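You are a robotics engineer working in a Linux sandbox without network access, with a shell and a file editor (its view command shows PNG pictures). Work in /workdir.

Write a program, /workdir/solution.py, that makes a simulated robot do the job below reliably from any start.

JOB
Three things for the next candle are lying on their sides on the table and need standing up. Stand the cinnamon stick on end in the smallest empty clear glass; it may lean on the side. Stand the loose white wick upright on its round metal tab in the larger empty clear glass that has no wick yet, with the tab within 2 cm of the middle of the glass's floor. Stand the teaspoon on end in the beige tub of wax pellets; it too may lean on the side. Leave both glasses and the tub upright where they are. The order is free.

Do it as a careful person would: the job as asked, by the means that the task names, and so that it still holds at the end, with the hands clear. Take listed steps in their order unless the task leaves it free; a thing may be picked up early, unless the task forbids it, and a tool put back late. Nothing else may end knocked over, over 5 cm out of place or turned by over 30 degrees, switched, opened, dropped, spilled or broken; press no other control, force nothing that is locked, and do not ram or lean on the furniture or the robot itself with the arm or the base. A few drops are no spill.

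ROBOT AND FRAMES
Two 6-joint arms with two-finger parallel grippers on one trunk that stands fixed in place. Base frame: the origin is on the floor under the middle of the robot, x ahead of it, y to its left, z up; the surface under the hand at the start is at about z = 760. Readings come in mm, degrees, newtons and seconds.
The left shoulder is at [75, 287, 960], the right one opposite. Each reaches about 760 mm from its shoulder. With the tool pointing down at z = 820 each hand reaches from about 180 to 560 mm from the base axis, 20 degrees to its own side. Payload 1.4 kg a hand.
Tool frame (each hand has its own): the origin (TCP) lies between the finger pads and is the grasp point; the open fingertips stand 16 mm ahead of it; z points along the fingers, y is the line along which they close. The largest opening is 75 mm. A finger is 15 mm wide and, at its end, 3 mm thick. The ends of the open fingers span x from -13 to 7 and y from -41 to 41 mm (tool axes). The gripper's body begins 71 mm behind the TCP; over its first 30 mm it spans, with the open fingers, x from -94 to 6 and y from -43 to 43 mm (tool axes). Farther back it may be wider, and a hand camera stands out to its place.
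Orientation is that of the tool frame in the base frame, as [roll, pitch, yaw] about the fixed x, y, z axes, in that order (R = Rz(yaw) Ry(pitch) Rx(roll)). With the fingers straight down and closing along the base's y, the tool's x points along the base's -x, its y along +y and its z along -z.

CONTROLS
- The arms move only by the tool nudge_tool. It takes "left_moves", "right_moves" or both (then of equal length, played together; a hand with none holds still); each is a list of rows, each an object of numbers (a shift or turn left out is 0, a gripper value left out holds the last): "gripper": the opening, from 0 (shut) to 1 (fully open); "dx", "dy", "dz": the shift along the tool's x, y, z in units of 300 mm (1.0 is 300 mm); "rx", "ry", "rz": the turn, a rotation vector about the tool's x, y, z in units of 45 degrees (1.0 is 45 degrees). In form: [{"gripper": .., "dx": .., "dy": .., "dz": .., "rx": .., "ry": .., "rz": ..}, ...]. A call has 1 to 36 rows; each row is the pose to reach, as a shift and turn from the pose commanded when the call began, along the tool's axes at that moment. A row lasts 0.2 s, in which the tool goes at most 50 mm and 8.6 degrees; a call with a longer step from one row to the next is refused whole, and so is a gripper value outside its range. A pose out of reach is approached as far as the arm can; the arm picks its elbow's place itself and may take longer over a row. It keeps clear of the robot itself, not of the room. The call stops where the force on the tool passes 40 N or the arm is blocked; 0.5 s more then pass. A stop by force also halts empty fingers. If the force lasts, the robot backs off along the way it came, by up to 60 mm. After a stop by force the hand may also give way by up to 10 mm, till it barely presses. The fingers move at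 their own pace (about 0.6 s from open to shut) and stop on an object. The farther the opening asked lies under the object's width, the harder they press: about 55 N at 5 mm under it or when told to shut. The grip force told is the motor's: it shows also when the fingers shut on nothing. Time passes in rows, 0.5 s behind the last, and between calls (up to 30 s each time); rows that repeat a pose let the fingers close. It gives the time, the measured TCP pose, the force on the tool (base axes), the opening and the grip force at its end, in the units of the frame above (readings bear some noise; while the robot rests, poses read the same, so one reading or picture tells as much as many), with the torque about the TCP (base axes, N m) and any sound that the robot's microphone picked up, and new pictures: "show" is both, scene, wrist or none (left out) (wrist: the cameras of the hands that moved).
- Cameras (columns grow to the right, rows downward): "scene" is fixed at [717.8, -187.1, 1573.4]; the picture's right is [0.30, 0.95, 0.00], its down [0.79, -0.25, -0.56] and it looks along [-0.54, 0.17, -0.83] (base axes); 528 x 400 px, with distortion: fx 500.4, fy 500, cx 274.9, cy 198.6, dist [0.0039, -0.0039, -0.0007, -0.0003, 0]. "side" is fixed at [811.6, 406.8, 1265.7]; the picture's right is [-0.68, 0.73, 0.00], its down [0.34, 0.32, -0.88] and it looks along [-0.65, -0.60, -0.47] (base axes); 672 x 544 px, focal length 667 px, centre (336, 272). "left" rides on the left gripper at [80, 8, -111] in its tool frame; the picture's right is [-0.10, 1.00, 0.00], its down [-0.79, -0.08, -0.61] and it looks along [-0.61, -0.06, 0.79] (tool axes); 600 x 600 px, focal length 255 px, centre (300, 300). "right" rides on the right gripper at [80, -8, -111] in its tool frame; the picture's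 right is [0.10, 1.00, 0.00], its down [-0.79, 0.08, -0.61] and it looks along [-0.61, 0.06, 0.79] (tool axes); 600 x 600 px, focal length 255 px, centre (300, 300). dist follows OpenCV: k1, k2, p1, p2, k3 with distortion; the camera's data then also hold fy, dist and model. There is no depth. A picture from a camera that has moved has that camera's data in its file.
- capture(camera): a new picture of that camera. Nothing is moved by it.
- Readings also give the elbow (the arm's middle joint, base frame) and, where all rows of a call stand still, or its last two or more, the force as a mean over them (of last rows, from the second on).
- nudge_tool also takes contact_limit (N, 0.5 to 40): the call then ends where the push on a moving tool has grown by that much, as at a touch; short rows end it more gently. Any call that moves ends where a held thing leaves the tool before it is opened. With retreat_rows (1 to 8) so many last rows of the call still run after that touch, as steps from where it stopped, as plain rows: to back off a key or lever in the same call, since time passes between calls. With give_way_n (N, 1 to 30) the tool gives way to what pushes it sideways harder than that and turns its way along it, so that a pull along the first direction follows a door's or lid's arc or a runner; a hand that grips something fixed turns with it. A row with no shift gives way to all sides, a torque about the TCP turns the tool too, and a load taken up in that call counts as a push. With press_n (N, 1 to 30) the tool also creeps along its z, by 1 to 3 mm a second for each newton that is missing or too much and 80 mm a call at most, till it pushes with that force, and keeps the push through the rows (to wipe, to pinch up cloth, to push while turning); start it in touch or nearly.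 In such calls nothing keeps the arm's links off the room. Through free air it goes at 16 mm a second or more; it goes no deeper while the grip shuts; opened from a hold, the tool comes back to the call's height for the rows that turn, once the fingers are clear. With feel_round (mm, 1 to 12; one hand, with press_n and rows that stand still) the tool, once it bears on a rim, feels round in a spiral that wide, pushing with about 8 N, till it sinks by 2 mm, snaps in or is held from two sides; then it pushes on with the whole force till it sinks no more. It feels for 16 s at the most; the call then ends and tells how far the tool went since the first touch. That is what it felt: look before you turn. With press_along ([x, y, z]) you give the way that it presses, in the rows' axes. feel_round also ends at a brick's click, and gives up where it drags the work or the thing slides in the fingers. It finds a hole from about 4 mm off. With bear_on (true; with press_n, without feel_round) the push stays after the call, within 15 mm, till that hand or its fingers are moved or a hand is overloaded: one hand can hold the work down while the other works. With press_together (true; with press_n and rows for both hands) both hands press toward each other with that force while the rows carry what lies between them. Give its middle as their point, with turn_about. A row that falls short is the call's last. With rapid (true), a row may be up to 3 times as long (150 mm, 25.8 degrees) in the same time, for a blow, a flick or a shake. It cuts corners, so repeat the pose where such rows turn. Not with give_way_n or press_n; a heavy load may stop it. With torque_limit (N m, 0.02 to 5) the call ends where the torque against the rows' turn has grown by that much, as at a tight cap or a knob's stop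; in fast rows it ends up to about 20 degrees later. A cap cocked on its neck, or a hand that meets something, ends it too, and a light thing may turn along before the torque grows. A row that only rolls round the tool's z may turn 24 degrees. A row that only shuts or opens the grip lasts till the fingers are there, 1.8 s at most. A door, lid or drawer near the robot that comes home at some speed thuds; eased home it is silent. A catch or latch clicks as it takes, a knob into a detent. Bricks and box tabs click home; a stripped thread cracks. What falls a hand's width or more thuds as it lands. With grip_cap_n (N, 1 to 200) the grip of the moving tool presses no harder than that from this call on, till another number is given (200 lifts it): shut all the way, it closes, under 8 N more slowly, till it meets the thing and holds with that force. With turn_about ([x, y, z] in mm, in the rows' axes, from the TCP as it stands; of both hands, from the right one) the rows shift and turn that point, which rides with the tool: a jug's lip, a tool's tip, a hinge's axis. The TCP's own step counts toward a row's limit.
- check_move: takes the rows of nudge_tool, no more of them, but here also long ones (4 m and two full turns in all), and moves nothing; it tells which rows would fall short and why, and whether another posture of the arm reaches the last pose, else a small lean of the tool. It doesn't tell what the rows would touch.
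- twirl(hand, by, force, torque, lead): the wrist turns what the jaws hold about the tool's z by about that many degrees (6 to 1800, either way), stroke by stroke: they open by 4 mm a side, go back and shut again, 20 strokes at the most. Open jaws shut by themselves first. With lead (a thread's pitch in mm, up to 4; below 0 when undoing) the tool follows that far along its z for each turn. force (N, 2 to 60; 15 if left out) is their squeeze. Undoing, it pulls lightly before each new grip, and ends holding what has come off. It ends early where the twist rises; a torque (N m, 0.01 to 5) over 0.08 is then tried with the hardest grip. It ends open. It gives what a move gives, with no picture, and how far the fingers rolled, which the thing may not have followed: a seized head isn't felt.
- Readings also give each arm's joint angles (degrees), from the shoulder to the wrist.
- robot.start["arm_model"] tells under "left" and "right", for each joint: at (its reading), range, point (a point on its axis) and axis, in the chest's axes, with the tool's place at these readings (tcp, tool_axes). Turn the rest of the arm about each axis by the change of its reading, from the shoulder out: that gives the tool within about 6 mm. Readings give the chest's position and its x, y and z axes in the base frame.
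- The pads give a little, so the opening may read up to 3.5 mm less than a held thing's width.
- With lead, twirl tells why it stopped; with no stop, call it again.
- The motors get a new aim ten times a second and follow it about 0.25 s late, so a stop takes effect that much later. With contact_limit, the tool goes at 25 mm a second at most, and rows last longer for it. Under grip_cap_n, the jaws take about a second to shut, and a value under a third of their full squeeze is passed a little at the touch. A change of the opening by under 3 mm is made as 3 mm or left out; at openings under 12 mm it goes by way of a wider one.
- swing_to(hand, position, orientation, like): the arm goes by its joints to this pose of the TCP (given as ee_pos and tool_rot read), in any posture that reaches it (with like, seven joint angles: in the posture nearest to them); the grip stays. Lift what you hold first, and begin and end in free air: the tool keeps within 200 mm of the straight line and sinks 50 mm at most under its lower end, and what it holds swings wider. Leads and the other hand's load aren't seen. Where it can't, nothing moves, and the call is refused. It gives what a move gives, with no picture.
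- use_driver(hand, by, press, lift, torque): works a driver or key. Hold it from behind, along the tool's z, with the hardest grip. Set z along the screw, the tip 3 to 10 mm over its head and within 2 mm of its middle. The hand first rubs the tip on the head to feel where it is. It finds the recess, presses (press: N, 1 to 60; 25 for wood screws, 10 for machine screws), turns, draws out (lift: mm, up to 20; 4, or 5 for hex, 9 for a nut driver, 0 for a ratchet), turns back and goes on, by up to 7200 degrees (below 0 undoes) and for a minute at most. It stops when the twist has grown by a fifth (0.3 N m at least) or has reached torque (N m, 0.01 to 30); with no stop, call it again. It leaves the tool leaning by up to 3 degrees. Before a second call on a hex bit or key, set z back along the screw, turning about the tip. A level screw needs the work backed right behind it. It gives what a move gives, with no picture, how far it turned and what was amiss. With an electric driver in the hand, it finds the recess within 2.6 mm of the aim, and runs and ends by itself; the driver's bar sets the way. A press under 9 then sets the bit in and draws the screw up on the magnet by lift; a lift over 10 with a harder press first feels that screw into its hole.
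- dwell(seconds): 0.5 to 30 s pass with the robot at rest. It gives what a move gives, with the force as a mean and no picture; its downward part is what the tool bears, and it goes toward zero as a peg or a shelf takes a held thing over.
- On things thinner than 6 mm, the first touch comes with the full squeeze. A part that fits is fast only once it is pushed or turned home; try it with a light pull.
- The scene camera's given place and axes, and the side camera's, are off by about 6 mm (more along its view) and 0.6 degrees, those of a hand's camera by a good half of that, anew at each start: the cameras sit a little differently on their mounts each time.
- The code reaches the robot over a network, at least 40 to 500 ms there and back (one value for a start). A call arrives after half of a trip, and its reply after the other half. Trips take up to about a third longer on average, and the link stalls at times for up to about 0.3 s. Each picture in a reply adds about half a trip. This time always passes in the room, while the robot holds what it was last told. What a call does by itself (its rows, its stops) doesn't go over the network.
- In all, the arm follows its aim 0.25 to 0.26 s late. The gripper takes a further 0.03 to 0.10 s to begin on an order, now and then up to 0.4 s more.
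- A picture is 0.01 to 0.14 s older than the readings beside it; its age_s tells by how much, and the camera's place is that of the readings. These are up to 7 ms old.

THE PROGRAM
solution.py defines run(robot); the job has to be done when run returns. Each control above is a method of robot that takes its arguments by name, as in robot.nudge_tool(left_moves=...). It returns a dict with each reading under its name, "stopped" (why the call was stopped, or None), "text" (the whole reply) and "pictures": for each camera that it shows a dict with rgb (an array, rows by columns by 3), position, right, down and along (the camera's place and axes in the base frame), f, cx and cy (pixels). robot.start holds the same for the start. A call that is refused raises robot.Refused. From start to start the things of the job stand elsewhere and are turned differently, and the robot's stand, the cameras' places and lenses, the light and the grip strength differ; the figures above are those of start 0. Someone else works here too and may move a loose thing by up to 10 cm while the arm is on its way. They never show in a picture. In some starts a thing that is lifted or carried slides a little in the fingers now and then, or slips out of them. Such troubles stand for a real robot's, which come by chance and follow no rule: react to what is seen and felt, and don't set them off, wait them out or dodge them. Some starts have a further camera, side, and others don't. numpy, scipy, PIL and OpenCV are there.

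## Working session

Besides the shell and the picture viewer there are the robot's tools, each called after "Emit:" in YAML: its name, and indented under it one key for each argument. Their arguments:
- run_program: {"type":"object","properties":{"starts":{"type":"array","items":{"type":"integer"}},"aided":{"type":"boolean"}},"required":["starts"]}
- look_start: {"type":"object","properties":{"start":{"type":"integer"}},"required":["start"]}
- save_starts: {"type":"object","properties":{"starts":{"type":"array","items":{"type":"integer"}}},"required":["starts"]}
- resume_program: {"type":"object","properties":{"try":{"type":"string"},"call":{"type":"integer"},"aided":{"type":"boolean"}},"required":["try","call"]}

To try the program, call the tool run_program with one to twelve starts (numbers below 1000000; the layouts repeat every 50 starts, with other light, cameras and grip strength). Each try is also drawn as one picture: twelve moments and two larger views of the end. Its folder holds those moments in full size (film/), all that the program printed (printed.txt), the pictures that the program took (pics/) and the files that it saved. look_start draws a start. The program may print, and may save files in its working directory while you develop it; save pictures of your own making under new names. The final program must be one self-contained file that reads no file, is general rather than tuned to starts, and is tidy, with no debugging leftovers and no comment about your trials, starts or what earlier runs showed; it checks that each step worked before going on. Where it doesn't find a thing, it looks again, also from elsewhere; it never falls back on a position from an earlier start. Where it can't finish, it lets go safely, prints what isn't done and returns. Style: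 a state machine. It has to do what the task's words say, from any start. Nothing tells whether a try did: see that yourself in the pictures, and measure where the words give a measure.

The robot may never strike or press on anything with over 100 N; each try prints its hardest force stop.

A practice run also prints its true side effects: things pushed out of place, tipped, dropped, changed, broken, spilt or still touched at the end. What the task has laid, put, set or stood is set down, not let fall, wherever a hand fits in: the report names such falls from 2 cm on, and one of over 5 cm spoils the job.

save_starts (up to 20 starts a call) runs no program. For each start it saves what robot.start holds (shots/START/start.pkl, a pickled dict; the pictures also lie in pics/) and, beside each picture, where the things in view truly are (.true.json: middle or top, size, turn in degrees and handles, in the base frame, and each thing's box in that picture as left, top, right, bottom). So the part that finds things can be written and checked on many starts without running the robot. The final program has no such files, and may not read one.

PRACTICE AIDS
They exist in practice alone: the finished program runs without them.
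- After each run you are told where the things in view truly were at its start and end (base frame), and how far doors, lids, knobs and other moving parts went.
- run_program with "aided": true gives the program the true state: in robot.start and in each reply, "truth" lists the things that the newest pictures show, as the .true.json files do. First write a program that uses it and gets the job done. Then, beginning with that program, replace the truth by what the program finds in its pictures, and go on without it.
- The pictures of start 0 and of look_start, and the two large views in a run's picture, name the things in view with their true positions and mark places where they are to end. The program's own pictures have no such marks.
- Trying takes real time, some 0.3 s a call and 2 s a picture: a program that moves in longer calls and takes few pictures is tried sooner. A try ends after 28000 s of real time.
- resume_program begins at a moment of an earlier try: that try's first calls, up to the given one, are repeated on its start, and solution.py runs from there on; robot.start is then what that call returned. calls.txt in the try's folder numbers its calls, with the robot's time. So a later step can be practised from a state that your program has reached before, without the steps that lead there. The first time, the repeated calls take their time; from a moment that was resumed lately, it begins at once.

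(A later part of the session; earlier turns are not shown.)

```bash
cd /workdir && ls -la src dev && wc -l src/*.py && cat src/1*.py src/2*.py
```

```text
dev:
total 16840
drwxr-xr-x 3 agent agent     4096 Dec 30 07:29 .
drwxr-xr-x 9 agent agent     4096 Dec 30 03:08 ..
drwxr-xr-x 2 agent agent     4096 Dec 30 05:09 __pycache__
-rw-r--r-- 1 agent agent      567 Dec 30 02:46 align.py
-rw-r--r-- 1 agent agent     1211 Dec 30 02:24 ba0.py
-rw-r--r-- 1 agent agent     3911 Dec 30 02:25 ba1.py
-rw-r--r-- 1 agent agent     1176 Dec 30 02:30 devbase.py
-rw-r--r-- 1 agent agent      676 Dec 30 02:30 e2.py
-rw-r--r-- 1 agent agent     5272 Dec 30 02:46 e3.py
-rw-r--r-- 1 agent agent     6050 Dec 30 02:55 e4.py
-rw-r--r-- 1 agent agent     1121 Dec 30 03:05 e5.py
-rw-r--r-- 1 agent agent      441 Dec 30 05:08 ed.py
-rw-r--r-- 1 agent agent     1989 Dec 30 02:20 explore1.py
-rw-r--r-- 1 agent agent     2772 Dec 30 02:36 feas.py
-rw-r--r-- 1 agent agent     2546 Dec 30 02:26 fit1.py
-rw-r--r-- 1 agent agent     5257 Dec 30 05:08 h.py
-rw-r--r-- 1 agent agent      853 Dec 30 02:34 hull.py
-rw-r--r-- 1 agent agent     1446 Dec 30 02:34 hull2.py
-rw-r--r-- 1 agent agent     1788 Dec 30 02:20 kin0.py
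-rwxr-xr-x 1 agent agent      132 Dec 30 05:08 lg.sh
-rw-r--r-- 1 agent agent      185 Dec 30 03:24 lib.py
-rw-r--r-- 1 agent agent      621 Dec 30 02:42 load.py
-rw-r--r-- 1 agent agent     1279 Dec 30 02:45 mkref.py
-rwxr-xr-x 1 agent agent       76 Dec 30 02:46 out.sh
-rw-r--r-- 1 agent agent      722 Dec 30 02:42 pm.py
-rw-r--r-- 1 agent agent     1187 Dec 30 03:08 prep.py
-rw-r--r-- 1 agent agent 17034324 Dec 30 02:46 ref.pkl
-rw-r--r-- 1 agent agent     2176 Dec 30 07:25 rv.py
-rw-r--r-- 1 agent agent      613 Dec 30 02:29 t1.py
-rw-r--r-- 1 agent agent     1159 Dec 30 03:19 t10.py
-rw-r--r-- 1 agent agent      984 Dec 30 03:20 t11.py
-rw-r--r-- 1 agent agent     1525 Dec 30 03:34 t12.py
-rw-r--r-- 1 agent agent      970 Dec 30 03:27 t13.py
-rw-r--r-- 1 agent agent      519 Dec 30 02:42 t2.py
-rw-r--r-- 1 agent agent     1443 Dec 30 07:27 t20.py
-rw-r--r-- 1 agent agent     1028 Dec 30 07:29 t21.py
-rw-r--r-- 1 agent agent      851 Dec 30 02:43 t3.py
-rw-r--r-- 1 agent agent      582 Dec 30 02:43 t4.py
-rw-r--r-- 1 agent agent      661 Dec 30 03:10 t5.py
-rw-r--r-- 1 agent agent     1708 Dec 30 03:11 t6.py
-rw-r--r-- 1 agent agent      884 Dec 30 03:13 t7.py
-rw-r--r-- 1 agent agent     1179 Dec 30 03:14 t8.py
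-rw-r--r-- 1 agent agent      638 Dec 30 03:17 t9.py
-rw-r--r-- 1 agent agent      394 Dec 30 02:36 truth.py
-rw-r--r-- 1 agent agent      465 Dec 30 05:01 v1.py
-rw-r--r-- 1 agent agent      641 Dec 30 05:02 v2.py
-rw-r--r-- 1 agent agent      574 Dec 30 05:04 v3.py
-rw-r--r-- 1 agent agent      602 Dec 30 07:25 v4.py
-rw-r--r-- 1 agent agent      405 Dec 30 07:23 v5.py

src:
total 96
drwxr-xr-x 2 agent agent  4096 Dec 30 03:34 .
drwxr-xr-x 9 agent agent  4096 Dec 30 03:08 ..
-rw-r--r-- 1 agent agent  3219 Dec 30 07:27 10_geometry.py
-rw-r--r-- 1 agent agent  5715 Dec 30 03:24 20_arm.py
-rw-r--r-- 1 agent agent  6193 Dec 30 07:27 30_view.py
-rw-r--r-- 1 agent agent  6329 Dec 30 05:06 40_calib.py
-rw-r--r-- 1 agent agent 14354 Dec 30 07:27 45_things.py
-rw-r--r-- 1 agent agent  3871 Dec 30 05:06 50_motion.py
-rw-r--r-- 1 agent agent  3757 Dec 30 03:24 55_clutter.py
-rw-r--r-- 1 agent agent  4149 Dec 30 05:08 60_room.py
-rw-r--r-- 1 agent agent  9706 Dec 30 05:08 70_plan.py
-rw-r--r-- 1 agent agent 13900 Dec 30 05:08 80_job.py
   96 src/10_geometry.py
  103 src/20_arm.py
  139 src/30_view.py
  113 src/40_calib.py
  255 src/45_things.py
   80 src/50_motion.py
   61 src/55_clutter.py
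   74 src/60_room.py
  181 src/70_plan.py
  286 src/80_job.py
 1388 total
from dataclasses import dataclass
from functools import partial
from itertools import product

import cv2
import numpy as np
from scipy import ndimage, sparse
from scipy.optimize import least_squares
from scipy.spatial import cKDTree
from scipy.spatial.transform import Rotation

# Lengths are in mm and angles in degrees; poses are 4 x 4 matrices in the base frame.
TABLE_Z = 760.0
UP = np.array([0.0, 0.0, 1.0])


class Mishap(Exception):
    """A step did not work."""


class Slip(Mishap):
    """The held thing has left the fingers."""


# ---------------------------------------------------------------- geometry

def unit(v):
    return v / np.linalg.norm(v, axis=-1, keepdims=True)


def heading(degrees):
    """The level unit vector that points this far round from the base's x."""
    angle = np.radians(degrees)
    return np.stack([np.cos(angle), np.sin(angle), np.zeros_like(angle)], axis=-1)


def angle_between(a, b):
    return float(np.degrees(np.arccos(np.clip(unit(a) @ unit(b), -1, 1))))


def turn(axis, degrees):
    """The rotation about the x (0), y (1) or z (2) axis."""
    c, s = np.cos(np.radians(degrees)), np.sin(np.radians(degrees))
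    i, j = (axis + 1) % 3, (axis + 2) % 3
    rotation = np.zeros(np.shape(degrees) + (3, 3))
    rotation[..., axis, axis] = 1
    rotation[..., i, i], rotation[..., i, j], rotation[..., j, i], rotation[..., j, j] = c, -s, s, c
    return rotation


def from_rotvec(vector):
    return Rotation.from_rotvec(np.reshape(vector, (-1, 3)), degrees=True).as_matrix().reshape(np.shape(vector) + (3,))


def to_rotvec(rotation):
    return Rotation.from_matrix(rotation.reshape(-1, 3, 3)).as_rotvec(degrees=True).reshape(rotation.shape[:-1])


def make_pose(rotation, position):
    pose = np.zeros(np.broadcast_shapes(np.shape(rotation)[:-2], np.shape(position)[:-1]) + (4, 4))
    pose[..., :3, :3], pose[..., :3, 3], pose[..., 3, 3] = rotation, position, 1
    return pose


def transform(pose, points):
    """Points given in a pose's frame, in the outer frame; for many poses, a set of points for each."""
    origin = pose[..., None, :3, 3] if np.ndim(points) > 1 else pose[..., :3, 3]
    return np.asarray(points, float) @ np.swapaxes(pose[..., :3, :3], -1, -2) + origin


def shifted(pose, shift):
    return make_pose(pose[..., :3, :3], pose[..., :3, 3] + shift)


def displaced(pose, step):
    """The pose after a step: a shift and a rotation vector, both in base axes."""
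    return make_pose(from_rotvec(step[..., 3:]) @ pose[..., :3, :3], pose[..., :3, 3] + step[..., :3])


def displaced_within(frame, pose, step):
    """The pose after a step that is given in a frame's axes and turns about its origin."""
    return frame @ displaced(np.eye(4), step) @ np.linalg.inv(frame) @ pose


def turned_round(pose):
    return make_pose(turn(2, 180.0) @ pose[:3, :3], pose[:3, 3])


def step_between(start, end):
    rotation = end[..., :3, :3] @ np.swapaxes(start[..., :3, :3], -1, -2)
    return np.concatenate([end[..., :3, 3] - start[..., :3, 3], to_rotvec(rotation)], axis=-1)


def differs(first, second, distance, angle):
    step = step_between(first, second)
    return np.linalg.norm(step[:3]) > distance or np.linalg.norm(step[3:]) > angle

# ---------------------------------------------------------------- the arms

# Joint angles count from the posture with the upper arm upright and all the rest pointing ahead.
JOINT_AXES = (2, 1, 1, 1, 2, 0)
LINKS = np.array([[20, 0, 0], [0, 0, 264], [245, 0, 60], [74, 0, 0], [0, 0, 0], [166.3, 0, -44]])
LINK_WEIGHTS = np.array([0.0, 13.0, 10.0, 4.5, 4.0, 7.0])
TOOL_AXES = np.array([[0.0, 0, 1], [0, 1, 0], [-1, 0, 0]])
JOINT_LOW = np.array([-100.0, -88, -62, -88, -88, -118])
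JOINT_HIGH = np.array([100.0, 118, 85, 88, 88, 118])
# How far an arm may be off its readings: joint zeros, sag per N m, its mounting, its camera's mounting.
ERROR_SPREAD = np.array([1.0, 1.0, 1.0, 3.0, 2.0, 2.0] + [0.05, 0.1, 0.3, 0.4] + [20.0] * 3 + [1.0, 1.0, 0.1] + [2.5] * 3 + [0.25] * 3)
USUAL_SAG = np.array([0.04, 0.08, 0.35, 0.5])

# Cuts through a finger: the tool's z, the x of its back edge and its thickness; its front edge is at x = 6.
FINGER_CUTS = ((16, -5, 3), (8, -13, 4), (0, -21, 6), (-15, -36, 11), (-30, -52, 18), (-43, -72, 25), (-56, -92, 30),
               (-70, -94, 32))
PINCH_POINT = np.array([-3.0, 0.0, 13.0])


def finger_corners(opening):
    """Points in the tool frame that outline the finger on the side of +y."""
    return np.array([(x, y, z) for z, back, thickness in FINGER_CUTS for x in np.linspace(back, 6, 2 - back // 25)
                     for y in (opening / 2, opening / 2 + thickness)])


class Arm:
    """One arm's kinematics, with the errors of its readings once they are known."""

    def __init__(self, name, start):
        self.name = name
        self.side = 1 if name == "left" else -1
        self.base = np.array(start["chest position"]) + [60.0, 300.0 * self.side, 0.0]
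        self.errors = np.zeros(len(ERROR_SPREAD))
        self.correction = np.zeros(6)
        self.take_readings(start)
        self.mount = np.linalg.inv(self.reading) @ camera_pose(start["pictures"][name])

    def take_readings(self, reply):
        rotation = Rotation.from_euler("xyz", reply[self.name + "_tool_rot"], degrees=True).as_matrix()
        self.reading = make_pose(rotation, reply[self.name + "_ee_pos"])
        self.joints = self.inverse(self.reading)[0]
        self.width = reply[self.name + "_width"]

    def chain(self, joints):
        """The places of the joints and the tool, the joints' axes and the tool's pose, by the nominal model."""
        joints = np.asarray(joints, float)
        rotation, places, axes = np.eye(3), [self.base + 0 * joints[..., :3]], []
        for k, axis in enumerate(JOINT_AXES):
            rotation = rotation @ turn(axis, joints[..., k])
            axes.append(rotation[..., axis])
            places.append(places[-1] + rotation @ LINKS[k])
        return np.stack(places, axis=-2), np.stack(axes, axis=-2), make_pose(rotation @ TOOL_AXES, places[-1])

    def forward(self, joints):
        return self.chain(joints)[2]

    def inverse(self, pose):
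        """The joint angles for a pose, and how many degrees they keep from their limits."""
        x, y, z = np.moveaxis(transform(pose, [LINKS[5, 2], 0, -LINKS[5, 0]]) - self.base, -1, 0)
        yaw = np.degrees(np.arctan2(y, x))
        rest = turn(2, -yaw) @ pose[..., :3, :3] @ TOOL_AXES.T
        pitch = np.degrees(np.arctan2(-rest[..., 2, 0], rest[..., 0, 0]))
        swing = np.degrees(np.arcsin(np.clip(rest[..., 1, 0], -1, 1)))
        rest = turn(2, -swing) @ turn(1, -pitch) @ rest
        roll = np.degrees(np.arctan2(rest[..., 2, 1], rest[..., 1, 1]))
        out = np.hypot(x, y) - LINKS[0, 0] - LINKS[3, 0] * np.cos(np.radians(pitch))
        up = z + LINKS[3, 0] * np.sin(np.radians(pitch))
        upper, fore, span = LINKS[1, 2], np.linalg.norm(LINKS[2]), np.hypot(out, up)
        lift = np.degrees(np.arccos(np.clip((upper**2 + span**2 - fore**2) / (2 * upper * span), -1, 1)))
        bend = np.degrees(np.arccos(np.clip((span**2 - upper**2 - fore**2) / (2 * upper * fore), -1, 1)))
        shoulder = np.degrees(np.arctan2(out, up)) - lift
        elbow = bend - np.degrees(np.arctan2(LINKS[2, 0], LINKS[2, 2]))
        joints = np.stack([yaw, shoulder, elbow, (pitch - shoulder - elbow + 180) % 360 - 180, swing, roll], axis=-1)
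        return joints, np.minimum(joints - JOINT_LOW, JOINT_HIGH - joints).min(axis=-1)

    def modelled(self, joints, errors):
        """Where the tool and its camera are at these joint readings, given these errors."""
        places, axes, _ = self.chain(joints)
        middles = (places[..., :-1, :] + places[..., 1:, :]) / 2
        bent = joints + errors[:6]
        for j, softness in zip(range(1, 5), USUAL_SAG + errors[6:10]):
            lever = LINK_WEIGHTS[j:] @ (middles[..., j:, :] - places[..., j:j + 1, :]) / 1000
            bent[..., j] += softness * (np.cross(lever, -UP) * axes[..., j, :]).sum(axis=-1)
        tilt = from_rotvec(errors[13:16])
        tool = make_pose(tilt, self.base + errors[10:13] - tilt @ self.base) @ self.forward(bent)
        return tool, tool @ displaced(self.mount, errors[16:22])

    def true_pose(self, joints=None):
        """Where the tool truly is: the calibrated model, corrected by the newest picture."""
        return displaced(self.modelled(self.joints if joints is None else joints, self.errors)[0], self.correction)

    def true_mount(self):
        return displaced(self.mount, self.errors[16:22])

    def solve(self, pose):
        """The joint readings at which the tool is truly at this pose, and their margin from the limits."""
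        reading = pose
        for _ in range(3):
            joints = self.inverse(reading)[0]
            reading = displaced(self.forward(joints), step_between(self.true_pose(joints), pose))
        return self.inverse(reading)
```

```bash
cd /workdir && cat src/3*.py
```

```text
# ---------------------------------------------------------------- pictures

def camera_pose(picture):
    axes = np.array([picture["right"], picture["down"], picture["along"]], float).T
    return make_pose(Rotation.from_matrix(axes).as_matrix(), picture["position"])


class Grid:
    """A raster on a level plane; its rows follow the base's x, its columns the base's y."""

    def __init__(self, x_range, y_range, cell=1.0):
        self.cell = cell
        self.origin = np.array([x_range[0], y_range[0]], float)
        self.x, self.y = np.meshgrid(np.arange(*x_range, cell), np.arange(*y_range, cell), indexing="ij")

    def points(self, z):
        return np.stack([self.x, self.y, np.full_like(self.x, z)], axis=-1)

    def place(self, index):
        return self.origin + np.asarray(index) * self.cell

    def index(self, points):
        return (points[..., :2] - self.origin) / self.cell


WORK_AREA = Grid((170.0, 780.0), (-370.0, 430.0))
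BODY_ROW = 400


def blurred(image, sigma):
    return cv2.GaussianBlur(image, (0, 0), sigma)


def paleness(red, blue):
    """High for white, steel and glass, low for wood, whatever the light."""
    return (blue - red) / (blue + red + 40)


def brightness(red, blue):
    return np.log(red + blue / 2 + 30)


GLARE = brightness(250, 215)
CHANGE = "change"


class View:
    """A picture of a hand's camera, with the camera's pose."""

    def __init__(self, picture, arm):
        self.rgb = np.ascontiguousarray(picture["rgb"])
        self.focal = picture["f"]
        self.middle = np.array([picture["cx"], picture["cy"]]) - 0.5
        self.arm, self.joints, self.width = arm, arm.joints, arm.width
        self.pose = arm.true_pose() @ arm.true_mount()
        self.cues = {}

    def project(self, points):
        local = (points - self.pose[:3, 3]) @ self.pose[:3, :3]
        return self.focal * local[..., :2] / np.maximum(local[..., 2:], 1.0) + self.middle

    def rays(self, points):
        """The directions to the points in the camera's axes, scaled to a depth of 1."""
        local = (points - self.pose[:3, 3]) @ self.pose[:3, :3]
        return local / local[..., 2:]

    def sample(self, image, points, outside=np.nan):
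        """The values of an image of the picture's size at a 2-D array of points."""
        pixels = np.clip(self.project(points), -10, 2000).astype(np.float32)
        return cv2.remap(image, pixels, None, cv2.INTER_LINEAR, borderValue=outside)

    def smooth(self):
        return blurred(self.rgb.astype(np.float32), 0.7)

    def masked(self, image):
        """The image with NaN where the camera's own hand hides the room."""
        tool = self.pose @ np.linalg.inv(self.arm.true_mount())
        for sign in (-1, 1):
            corners = self.project(transform(tool, finger_corners(self.width) * [1, sign, 1]))
            cv2.fillConvexPoly(image, cv2.convexHull(corners.astype(np.int32)), np.nan)
        image[BODY_ROW:] = np.nan
        return image

    def cue(self, measure):
        """The picture as one measure of its colours."""
        if measure not in self.cues:
            self.cues[measure] = self.masked(measure(*cv2.split(self.smooth())[::2]))
        return self.cues[measure]

    def compare_with(self, earlier):
        """Makes the cue that shows a thing before any background: the change since a picture from nearly the same place."""
        now, before = (np.log(view.smooth() + 30) for view in (self, earlier))
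        now -= np.median((now - before)[:BODY_ROW], axis=(0, 1))
        greys = [cv2.cvtColor(view.rgb, cv2.COLOR_RGB2GRAY) for view in (self, earlier)]
        marks = cv2.goodFeaturesToTrack(greys[0][:BODY_ROW], 600, 0.003, 8)
        shifts = (cv2.calcOpticalFlowPyrLK(*greys, marks, None)[0] - marks)[:, 0]
        rows, columns = np.indices(greys[0].shape, np.float32)
        nearest = cKDTree(marks[:, 0]).query(np.dstack([columns, rows])[10::20, 10::20], k=min(21, len(marks)))[1]
        drift = cv2.resize(np.clip(np.median(shifts[nearest], axis=2), -6, 6), rows.shape[::-1])
        before = cv2.remap(before, columns + drift[..., 0], rows + drift[..., 1], cv2.INTER_CUBIC)
        edges = cv2.morphologyEx(before, cv2.MORPH_GRADIENT, np.ones((3, 3)))
        self.cues[CHANGE] = self.masked(np.linalg.norm(np.maximum(np.abs(now - before) - 0.12 * edges, 0), axis=2))

    def nearness(self, points):
        """How much the picture counts at these points: the nearer, the more."""
        return 300.0**2 / (((points - self.pose[:3, 3])**2).sum(axis=-1) + 150.0**2)

    def table_features(self):
        """Marks in the table's grain: their places on the table, their rays and their descriptors."""
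        flat = self.sample(self.rgb.astype(np.float32), WORK_AREA.points(TABLE_Z), 0)
        grey = flat.mean(axis=2)
        detail = np.log(grey + 20)
        detail = blurred(detail, 0.7) - blurred(detail, 8)
        detail /= np.sqrt(blurred(detail**2, 12)) + 0.03
        image = np.clip(128 + 45 * detail, 0, 255).astype(np.uint8)
        wood = blurred((flat[..., 0] - flat[..., 2]) / (grey + 10), 3) > 0.08
        usable = cv2.erode((grey > 0).astype(np.uint8), np.ones((11, 11))) * wood
        sift = cv2.SIFT_create(nfeatures=2000, contrastThreshold=0.02, edgeThreshold=20)
        marks = list({mark.pt: mark for mark in sift.detect(image, usable.astype(np.uint8))}.values())
        if not marks:
            return np.zeros((0, 2)), np.zeros((0, 3)), np.zeros((0, 128), np.float32)
        for mark in marks:
            mark.angle = 0
        marks, descriptors = sift.compute(image, marks)
        places = WORK_AREA.place(np.array([mark.pt[::-1] for mark in marks]) - 0.25)
        return places, self.rays(np.insert(places, 2, TABLE_Z, axis=1)), descriptors


def on_table(poses, rays):
    """Where rays of cameras at these poses meet the table."""
    directions = (poses[..., :3, :3] @ rays[..., None])[..., 0]
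    return poses[..., :3, 3] + directions * ((TABLE_Z - poses[..., 2, 3]) / directions[..., 2])[..., None]


def ray_errors(poses, points, rays):
    local = ((points - poses[..., :3, 3])[..., None, :] @ poses[..., :3, :3])[..., 0, :]
    return local[..., :2] / local[..., 2:] - rays[..., :2]
```

```bash
cd /workdir && cat src/40*.py src/45*.py
```

```text
# ---------------------------------------------------------------- calibration on the table's grain

MODEL_SCATTER = np.array([0.6, 0.6, 0.4, 0.08, 0.08, 0.15])
RAY_SCATTER = 0.003


def match_marks(first, second):
    """Index pairs of the marks that two views share."""
    (places_a, _, looks_a), (places_b, _, looks_b) = first, second
    if min(len(places_a), len(places_b)) < 15:
        return np.zeros((2, 0), int)
    distance = (looks_a**2).sum(1)[:, None] + (looks_b**2).sum(1) - 2 * looks_a @ looks_b.T
    a, b = np.arange(len(places_a)), distance.argmin(1)
    best, mutual = distance[a, b], distance.argmin(0)[b] == a
    distance[a, b] = np.inf
    good = mutual & (best < 0.75 * distance.min(1)) & (np.linalg.norm(places_a - places_b[b], axis=1) < 90)
    if good.sum() < 15:
        return np.zeros((2, 0), int)
    _, agree = cv2.findHomography(places_a[good], places_b[b[good]], cv2.RANSAC, 1.2)
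    pairs = np.array([a[good], b[good]])[:, agree.ravel() > 0]
    return pairs if pairs.shape[1] >= 15 else np.zeros((2, 0), int)


def derivatives(function, size):
    """A function's value at zero and its forward differences, along a last axis."""
    value = function(np.zeros(size))
    return value, np.stack([(function(1e-3 * e) - value) / 1e-3 for e in np.eye(size)], axis=-1)


def model_misfit(view, errors):
    """How badly an arm's errors explain a view's pose, and how far they take the tool from its reading."""
    tool, camera = view.arm.modelled(view.joints, errors)
    drift = tool[:3, 3] - view.arm.forward(view.joints)[:3, 3]
    return np.concatenate([step_between(camera, view.pose) / MODEL_SCATTER, drift / 10])


class TableMap:
    """Marks in the table's grain at known places, by which any later picture finds its true pose."""

    def __init__(self, views, arms):
        marks = [view.table_features() for view in views]
        shared = [np.zeros(len(places), bool) for places, _, _ in marks]
        ties = []
        for i in range(len(views)):
            for j in range(i):
                a, b = match_marks(marks[i], marks[j])
                shared[i][a] = shared[j][b] = True
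                for k in np.unique(np.linspace(0, len(a) - 1, min(len(a), 50)).astype(int)):
                    ties += [(i, j, marks[i][1][a[k]], marks[j][1][b[k]]), (j, i, marks[j][1][b[k]], marks[i][1][a[k]])]
        if len(ties) < 100 * len(views):
            raise Mishap("the pictures of the table do not fit together")
        self.adjust(views, arms, *(np.array(column) for column in zip(*ties)))
        self.points = np.vstack([on_table(v.pose, m[1][s]) for v, m, s in zip(views, marks, shared)])
        self.looks = np.vstack([m[2][s] for m, s in zip(marks, shared)])
        self.tree = cKDTree(self.points[:, :2])

    @staticmethod
    def adjust(views, arms, source, target, source_rays, target_rays):
        """Fits the views' poses and the arms' errors together, so that shared marks coincide."""
        count, size = 6 * len(views), len(ERROR_SPREAD)
        columns = np.hstack([6 * source[:, None] + np.arange(6), 6 * target[:, None] + np.arange(6)])
        index = np.repeat(np.arange(2 * len(source)), 12), np.repeat(columns, 2, axis=0).ravel()

        def tie_errors(step):
            moved = [np.array([displaced(view.pose, part) for view in views]) for part in (step[:6], step[6:])]
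            return ray_errors(moved[1][target], on_table(moved[0][source], source_rays), target_rays) / RAY_SCATTER

        for tolerance in (1000, 200, 30, 5, 1, 1, 1):
            errors, slopes = derivatives(tie_errors, 12)
            weights = 1 / np.sqrt(1 + (errors**2).sum(1) / tolerance)
            matrix = sparse.csr_matrix(((slopes * weights[:, None, None]).ravel(), index),
                                       shape=(errors.size, count + size * len(arms)))
            normal, gradient = (matrix.T @ matrix).toarray(), matrix.T @ (errors * weights[:, None]).ravel()
            for k, arm in enumerate(arms):
                own = count + k * size + np.arange(size)
                normal[own, own] += ERROR_SPREAD**-2
                gradient[own] += arm.errors / ERROR_SPREAD**2
                for i, view in enumerate(views):
                    if view.arm is arm:
                        misfit, slope = derivatives(lambda e: model_misfit(view, arm.errors + e), size)
                        block = np.hstack([np.eye(9, 6) / MODEL_SCATTER, slope])
                        both = np.concatenate([6 * i + np.arange(6), own])
                        normal[np.ix_(both, both)] += block.T @ block
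                        gradient[both] += block.T @ misfit
            step = -np.linalg.solve(normal, gradient)
            for view, part in zip(views, step[:count].reshape(-1, 6)):
                view.pose = displaced(view.pose, part)
            for arm, part in zip(arms, step[count:].reshape(-1, size)):
                arm.errors = arm.errors + part

    def locate(self, view):
        """Refines a new view's pose on the known marks and tells its arm what the model missed."""
        arm = view.arm
        tool, view.pose = arm.modelled(view.joints, arm.errors)
        places, rays, looks = view.table_features()
        if len(places) >= 12:
            reach, near = self.tree.query(places, k=40, distance_upper_bound=8.0)
            near = np.minimum(near, len(self.points) - 1)
            unlike = np.linalg.norm(self.looks[near] - looks[:, None], axis=2) + np.where(reach < np.inf, 0, 1e3)
            good = unlike.min(1) < 260
            points, rays = self.points[near[np.arange(len(near)), unlike.argmin(1)][good]], rays[good]
            if good.sum() >= 12:
                def errors(step):
                    return np.concatenate([ray_errors(displaced(view.pose, step), points, rays).ravel() / RAY_SCATTER,
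                                           step / (3 * MODEL_SCATTER)])
                fit = least_squares(errors, np.zeros(6), loss="soft_l1")
                fit = least_squares(errors, fit.x, loss="cauchy")
                view.agreeing = (np.linalg.norm(fit.fun[:-6].reshape(-1, 2), axis=1) < 1.5).sum()
                if view.agreeing >= max(12, 0.3 * good.sum()):
                    view.pose = displaced(view.pose, fit.x)
        arm.correction = step_between(tool, view.pose @ np.linalg.inv(arm.true_mount()))



# ---------------------------------------------------------------- finding things

MOVED_AT_MOST = 130.0


def score_of(found):
    return found[0]


def search(score, poses, spread, move=displaced):
    """The highest score and its pose, from refining the best few of some rough poses by steps of about this spread."""
    def refine(pose):
        generator, reach = np.random.default_rng(0), np.array(spread, float)
        for _ in range(8):
            steps = generator.normal(size=(90, 6)) * reach
            steps[0] = 0
            best = steps[np.argsort(-score(move(pose, steps)))[:6]]
            pose, reach = move(pose, best[:3].mean(axis=0)), np.maximum(best.std(axis=0), 0.65 * reach)
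        return float(score(pose[None])[0]), pose

    poses = np.array(poses)
    scores = np.concatenate([score(part) for part in np.array_split(poses, 1 + len(poses) // 2000)])
    return max(map(refine, poses[np.argsort(-scores)[:8]]), key=score_of)


class Look:
    """How a thing shows in pictures: by pairs of probes, where a cue is higher on the thing than beside it.

    A probe is a point (x, y, z) of the thing's frame and a step aside from there, across both its x axis
    and the line of sight, which leads to the outline of a round part.
    """

    def __init__(self, cue, contrast, pairs):
        self.cue, self.contrast, self.pairs = cue, contrast, np.array(pairs, float)

    def votes(self, poses, view):
        """For each pose and pair, how well the picture agrees, from -1 to 1; NaN where it cannot tell."""
        probes = self.pairs.reshape(-1, 4)
        aside = np.cross(view.pose[:3, 3] - poses[:, :3, 3], poses[:, :3, 0])
        distance = np.linalg.norm(aside, axis=1, keepdims=True)
        aside *= np.copysign(1, (aside * poses[:, :3, 1]).sum(axis=1, keepdims=True))
        slope = probes[:, 3] / np.sqrt(np.maximum(distance**2 - probes[:, 3]**2, 1))
        values = view.sample(view.cue(self.cue), transform(poses, probes[:, :3]) + slope[..., None] * aside[:, None])
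        return np.tanh((values[:, ::2] - values[:, 1::2]) / self.contrast)

    def likeness(self, poses, views):
        """For each pose, how well the pictures show the thing there, from -1 to 1."""
        total, weight = 0.0, 0.1
        for view in views:
            votes, nearness = self.votes(poses, view), view.nearness(poses[:, :3, 3])
            total += nearness * np.nan_to_num(votes).mean(axis=1)
            weight += nearness * np.sqrt(np.isfinite(votes).mean(axis=1))
        return total / weight

    def up_to(self, x):
        """The look of the part on the near side of x."""
        return Look(self.cue, self.contrast, self.pairs[self.pairs[:, 0, 0] <= x])


class Thing:
    """Something on the table. Its x axis runs toward the end that it is to stand on."""

    def __init__(self, name, look, convincing, rest):
        self.name, self.look, self.convincing, self.rest = name, look, convincing, rest
        self.pose, self.seen = None, False

    def resting(self, x, y, yaw):
        """Its pose as it lies or stands on the table."""
        return make_pose(turn(2, yaw), np.stack([x, y, np.full_like(x, TABLE_Z)], axis=-1)) @ self.rest

    def sweep(self, views, area, z, yaws):
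        """Rough resting poses within an area, from the pictures' mean as laid on the level z."""
        cue, weight, points = 0.0, 0.1, area.points(z)
        for view in views:
            flat = view.sample(view.cue(self.look.cue), points)
            nearness = (view.nearness(points) * np.isfinite(flat)).astype(np.float32)
            flat = np.nan_to_num(flat) * nearness
            cue += flat - nearness * blurred(flat, 15) / (blurred(nearness, 15) + 1e-4)
            weight += nearness
        padded = np.pad(blurred(cue / weight / self.look.contrast, 0.8), 90)
        phases = [[np.ascontiguousarray(padded[i::2, j::2]) for j in (0, 1)] for i in (0, 1)]
        rows, columns = area.x[::2, ::2].shape
        scores = np.zeros((len(yaws), rows, columns), np.float32)
        for score, yaw in zip(scores, yaws):
            pairs = transform(self.resting(90.0, 90.0, yaw), self.look.pairs[..., :3] + self.look.pairs[..., 3:] * [0, 1, 0])
            for pair in pairs[np.abs(pairs[:, 0, 2] - z) < 7, :, :2].round().astype(int):
                on, beside = (phases[i % 2][j % 2][i // 2:i // 2 + rows, j // 2:j // 2 + columns] for i, j in pair)
                score += np.clip(on - beside, -1, 1)
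        poses, best = [], scores.max(axis=0)
        for _ in range(4):
            i, j = np.unravel_index(best.argmax(), best.shape)
            cv2.circle(best, (int(j), int(i)), 12, -np.inf, -1)
            poses.append(self.resting(*area.place((2 * i, 2 * j)), yaws[scores[:, i, j].argmax()]))
        return poses

    def accept(self, likeness, pose):
        """Takes over a pose that was found, if the pictures show the thing there well enough."""
        self.seen = likeness > self.convincing
        if self.seen:
            self.pose = pose
        return self.seen

    def track(self, views):
        """Finds it anew where it rested or was moved to; False if the pictures do not show it."""
        surroundings = Grid(*((middle - MOVED_AT_MOST, middle + MOVED_AT_MOST) for middle in self.pose[:2, 3]))
        return self.accept(*self.find(views, surroundings, self.pose))


class Vessel(Thing):
    """A round, open container, told by its rim, its foot and its two sides."""

    def __init__(self, name, contrast, rim_radius, foot_radius, height, floor, filling=0):
        self.radius, self.top, self.floor, self.filling = rim_radius, TABLE_Z + height, TABLE_Z + floor, filling
        pairs = []
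        for y, z, _ in heading(np.arange(0, 360, 12.0)):
            for level, radius, step in (height, rim_radius - 1.2, 3.7), (height, rim_radius - 1.2, -4.3), (2, foot_radius - 2, 5):
                pairs.append([(-level, r * y, r * z, 0) for r in (radius, radius + step)])
        for level, radius in zip(np.linspace(6, height - 10, 12), np.linspace(foot_radius, rim_radius, 12)):
            pairs += [[(-level, 0, 0, sign * r) for r in (radius - 2, radius + 3)] for sign in (-1, 1)]
        super().__init__(name, Look(paleness, contrast, pairs), 0.2, make_pose(turn(1, 90), [0, 0, 0]))

    def find(self, views, area, known=None):
        """Its likeness and its likeliest pose within an area."""
        poses = self.sweep(views, area, self.top, [0]) + ([] if known is None else [known])
        return search(partial(self.look.likeness, views=views), poses, [2, 2, 0, 0, 0, 0])

    def cylinders(self):
        return [(*self.pose[:2, 3], self.radius, self.top)]

    def gaps(self, points, wider=0.0, top=None):
        aside = np.linalg.norm(points[..., :2] - self.pose[:2, 3], axis=-1) - self.radius - wider
        return np.hypot(np.maximum(aside, 0), np.maximum(points[..., 2] - (top or self.top), 0))


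class Rod(Thing):
    """A long thing that is to be stood on end in a vessel."""

    def __init__(self, name, look, outline, rest, length, radii, width, pinch, vessel, leans=True, reversible=False):
        super().__init__(name, look, 0.45, rest)
        self.outline = Look(CHANGE, 0.07, outline)
        self.length, self.width, self.vessel, self.leans, self.reversible = length, width, vessel, leans, reversible
        self.pinch = pinch - length / 2
        self.spine = np.linspace(-0.5, 0.5, 9)[:, None] * [length - 6, 0, 0]
        self.radii = np.interp(np.arange(9), np.linspace(0, 8, len(radii)), radii)
        self.stands, self.tries = False, 0

    def lies(self):
        return abs(self.pose[2, 0]) < 0.3

    def is_in_place(self):
        """Whether its pose is as the job asks: on end in its vessel and, unless it may lean, upright in the middle."""
        foot = transform(self.pose, [self.length / 2, 0, 0])
        tilt, offset = angle_between(self.pose[:3, 0], -UP), np.linalg.norm(foot[:2] - self.vessel.pose[:2, 3])
        if self.leans:
            return tilt < 45 and offset < self.vessel.radius and foot[2] < self.vessel.top - 30
        return tilt < 8 and offset < 16 and foot[2] < self.vessel.floor + 10

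    def equivalents(self):
        """The poses that differ from its own only by a symmetry, and so offer other grips."""
        if not self.lies():
            return [self.pose @ make_pose(turn(0, roll), [0, 0, 0]) for roll in np.arange(0.0, 360, 20)]
        return [self.pose, turned_round(self.pose)][:1 + self.reversible]

    def upright(self, bearing):
        """Its pose as it stands in the middle of its vessel, turned toward a bearing."""
        middle = np.append(self.vessel.pose[:2, 3], self.vessel.floor + self.length / 2)
        return make_pose(turn(2, bearing) @ turn(1, 90) @ turn(0, 180), middle)

    def likeness(self, poses, views, up_to=np.inf):
        """How well the pictures show it at each pose: by its outline in those that tell a change, else by its look."""
        kinds = [(look, [view for view in views if (CHANGE in view.cues) == (look is self.outline)])
                 for look in (self.look, self.outline)]
        return sum(len(shown) * look.up_to(up_to).likeness(poses, shown) for look, shown in kinds if shown) / len(views)

    def find(self, views, area, known=None):
        """Its likeness and its likeliest lying pose within an area; in doubt it points the way that it is known to."""
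        def score(poses):
            return self.likeness(poses, views) - (0 if known is None else 0.2 * (poses[:, :3, 0] @ known[:3, 0] < 0))

        poses = self.sweep(views, area, TABLE_Z + self.rest[2, 3] + 1, np.arange(0, 360, 3.0))
        return search(score, poses + [turned_round(pose) for pose in poses], [2, 2, 0, 0, 0, 1.5])

    def find_in_hand(self, views, tool, hold):
        """Its likeness and pose between the fingers, where it may have slid and turned since it was as hold says."""
        def score(poses):
            moved = transform(poses, self.spine[::8]) - transform(tool @ hold, self.spine[::8])
            return self.likeness(poses, views) - 0.004 * np.linalg.norm(moved, axis=(1, 2))

        slide = partial(displaced_within, tool @ make_pose(np.eye(3), PINCH_POINT))
        steps = np.random.default_rng(0).normal(size=(4000, 6)) * [5, 0, 4, 0, 10, 0] * np.linspace(0, 1.5, 4000)[:, None]
        return search(score, slide(tool @ hold, steps), [1.5, 0, 1, 0, 1, 0], slide)

    def find_in(self, vessel, views):
        """Its likeness and pose with its foot in a vessel; in doubt it is upright in the middle."""
        def score(poses):
            ends = transform(poses, self.spine[::8])[..., :2] - vessel.pose[:2, 3]
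            return self.likeness(poses, views, self.length / 2 - vessel.filling) - 0.001 * np.linalg.norm(ends, axis=(1, 2))

        generator, count = np.random.default_rng(0), 24000
        feet = heading(generator.uniform(0, 360, count)) * (vessel.radius - self.radii[-1]) * generator.uniform(size=(count, 1))
        feet[:, 2] = generator.uniform(0, 0.8 * vessel.filling, count)
        at_rim = heading(generator.uniform(0, 360, count)) * (vessel.radius - self.radii[2]) + (vessel.top - vessel.floor) * UP
        axes = at_rim - feet
        axes[:, :2] *= generator.choice([0.05, 0.3, 0.6, 1, 1, 1], (count, 1))
        axes = unit(axes)
        across = unit(np.cross(axes, heading(generator.uniform(0, 360, count))))
        middles = np.append(vessel.pose[:2, 3], vessel.floor) + feet + axes * self.length / 2
        return search(score, make_pose(np.stack([-axes, across, np.cross(across, axes)], axis=-1), middles), [1.5, 1.5, 0.5, 1, 1, 2])

    def balls(self, pose):
        return np.column_stack([transform(pose, self.spine), self.radii])

    def cylinders(self):
        return [(x, y, radius, z + 8) for x, y, z, radius in self.balls(self.pose)]

    def gaps(self, points):
        if self.stands and self.leans:
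            return self.vessel.gaps(points, wider=8, top=self.vessel.floor + self.length + self.vessel.filling / 3)
        balls = self.balls(self.pose)
        return (np.linalg.norm(points[..., None, :] - balls[:, :3], axis=-1) - balls[:, 3]).min(axis=-1)


def make_wick():
    """A white string with a round metal tab at its foot; it has to stand freely in the larger glass."""
    pairs = [((x, 0, 0, 0), (x, 0, 0, side)) for x in np.linspace(-58, 50, 16) for side in (-3.5, 3.5)]
    pairs += [((-58.5 + step, 0, 0, 0), (-61.5 - step, 0, 0, 0)) for step in (0, 0.5, 1.5, 3, 6)]
    pairs += [((58 - step, 0, 0, 0), (66 + step, 0, 0, 0)) for step in (0, 2, 5)]
    pairs += [((60, 0, 0, side), (60, 0, 0, 2 * side + np.sign(side))) for side in (-5.5, -4, 4, 5.5)]
    return Rod("wick", Look(paleness, 0.06, pairs), pairs, make_pose(turn(1, -3.3), [0, 0, 5.0]), length=120, radii=(2, 2, 2, 7),
               width=3, pinch=12, vessel=Vessel("larger glass", 0.03, 39, 36.5, 82, 7), leans=False)


def make_stick():
    """Two light rolls of bark with a dark groove between them."""
    outline, groove = [], []
    for sign in (-1, 1):
        for x in np.linspace(-38, 38, 9):
            outline.append(((x, 5 * sign, 0, 2 * sign), (x, 5 * sign, 0, 6.5 * sign)))
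            groove.append(((x, 5 * sign, 3, 0), (x, 0, 3, 0)))
        outline += [((40 * sign, y, 1, 0), (46 * sign, y, 1, 0)) for y in (-6, -4, 4, 6)]
    return Rod("cinnamon stick", Look(brightness, 0.25, outline + groove), outline, make_pose(np.eye(3), [0, 0, 5.0]), length=84,
               radii=(10, 10), width=19, pinch=10, vessel=Vessel("small glass", 0.03, 27, 22.5, 62, 7), reversible=True)


def make_spoon():
    """A steel handle, arched toward an oval bowl that is to stand in the pellets."""
    pairs = [((x, 0, z, 0), (x, 0, z, side)) for side in (-7.5, 7.5)
             for x, z in zip(np.linspace(-65, 15, 10), (-5, -4, -3, -2, 0, 2, 3, 4, 5, 4))]
    pairs += [((-68 + step, 0, -5, 0), (-72 - step, 0, -5, 0)) for step in (0, 1, 3)]
    rim = [((47 + 20 * x, 11.5 * y, 2, 0), (47 + 27 * x, 18 * y, 2, 0)) for x, y, _ in heading(np.linspace(-150, 150, 15))]
    bowl = [((x, 0, -2, 0), (x, 0, -2, side)) for x in (32, 42, 52, 62) for side in (-17, 17)]
    return Rod("teaspoon", Look(paleness, 0.12, pairs + rim), pairs + bowl + rim[6:9], make_pose(np.eye(3), [0, 0, 7.0]), length=140,
               radii=(6, 6, 6, 15, 10), width=9, pinch=20, vessel=Vessel("tub", 0.06, 57, 50, 88, 4, filling=58))
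```

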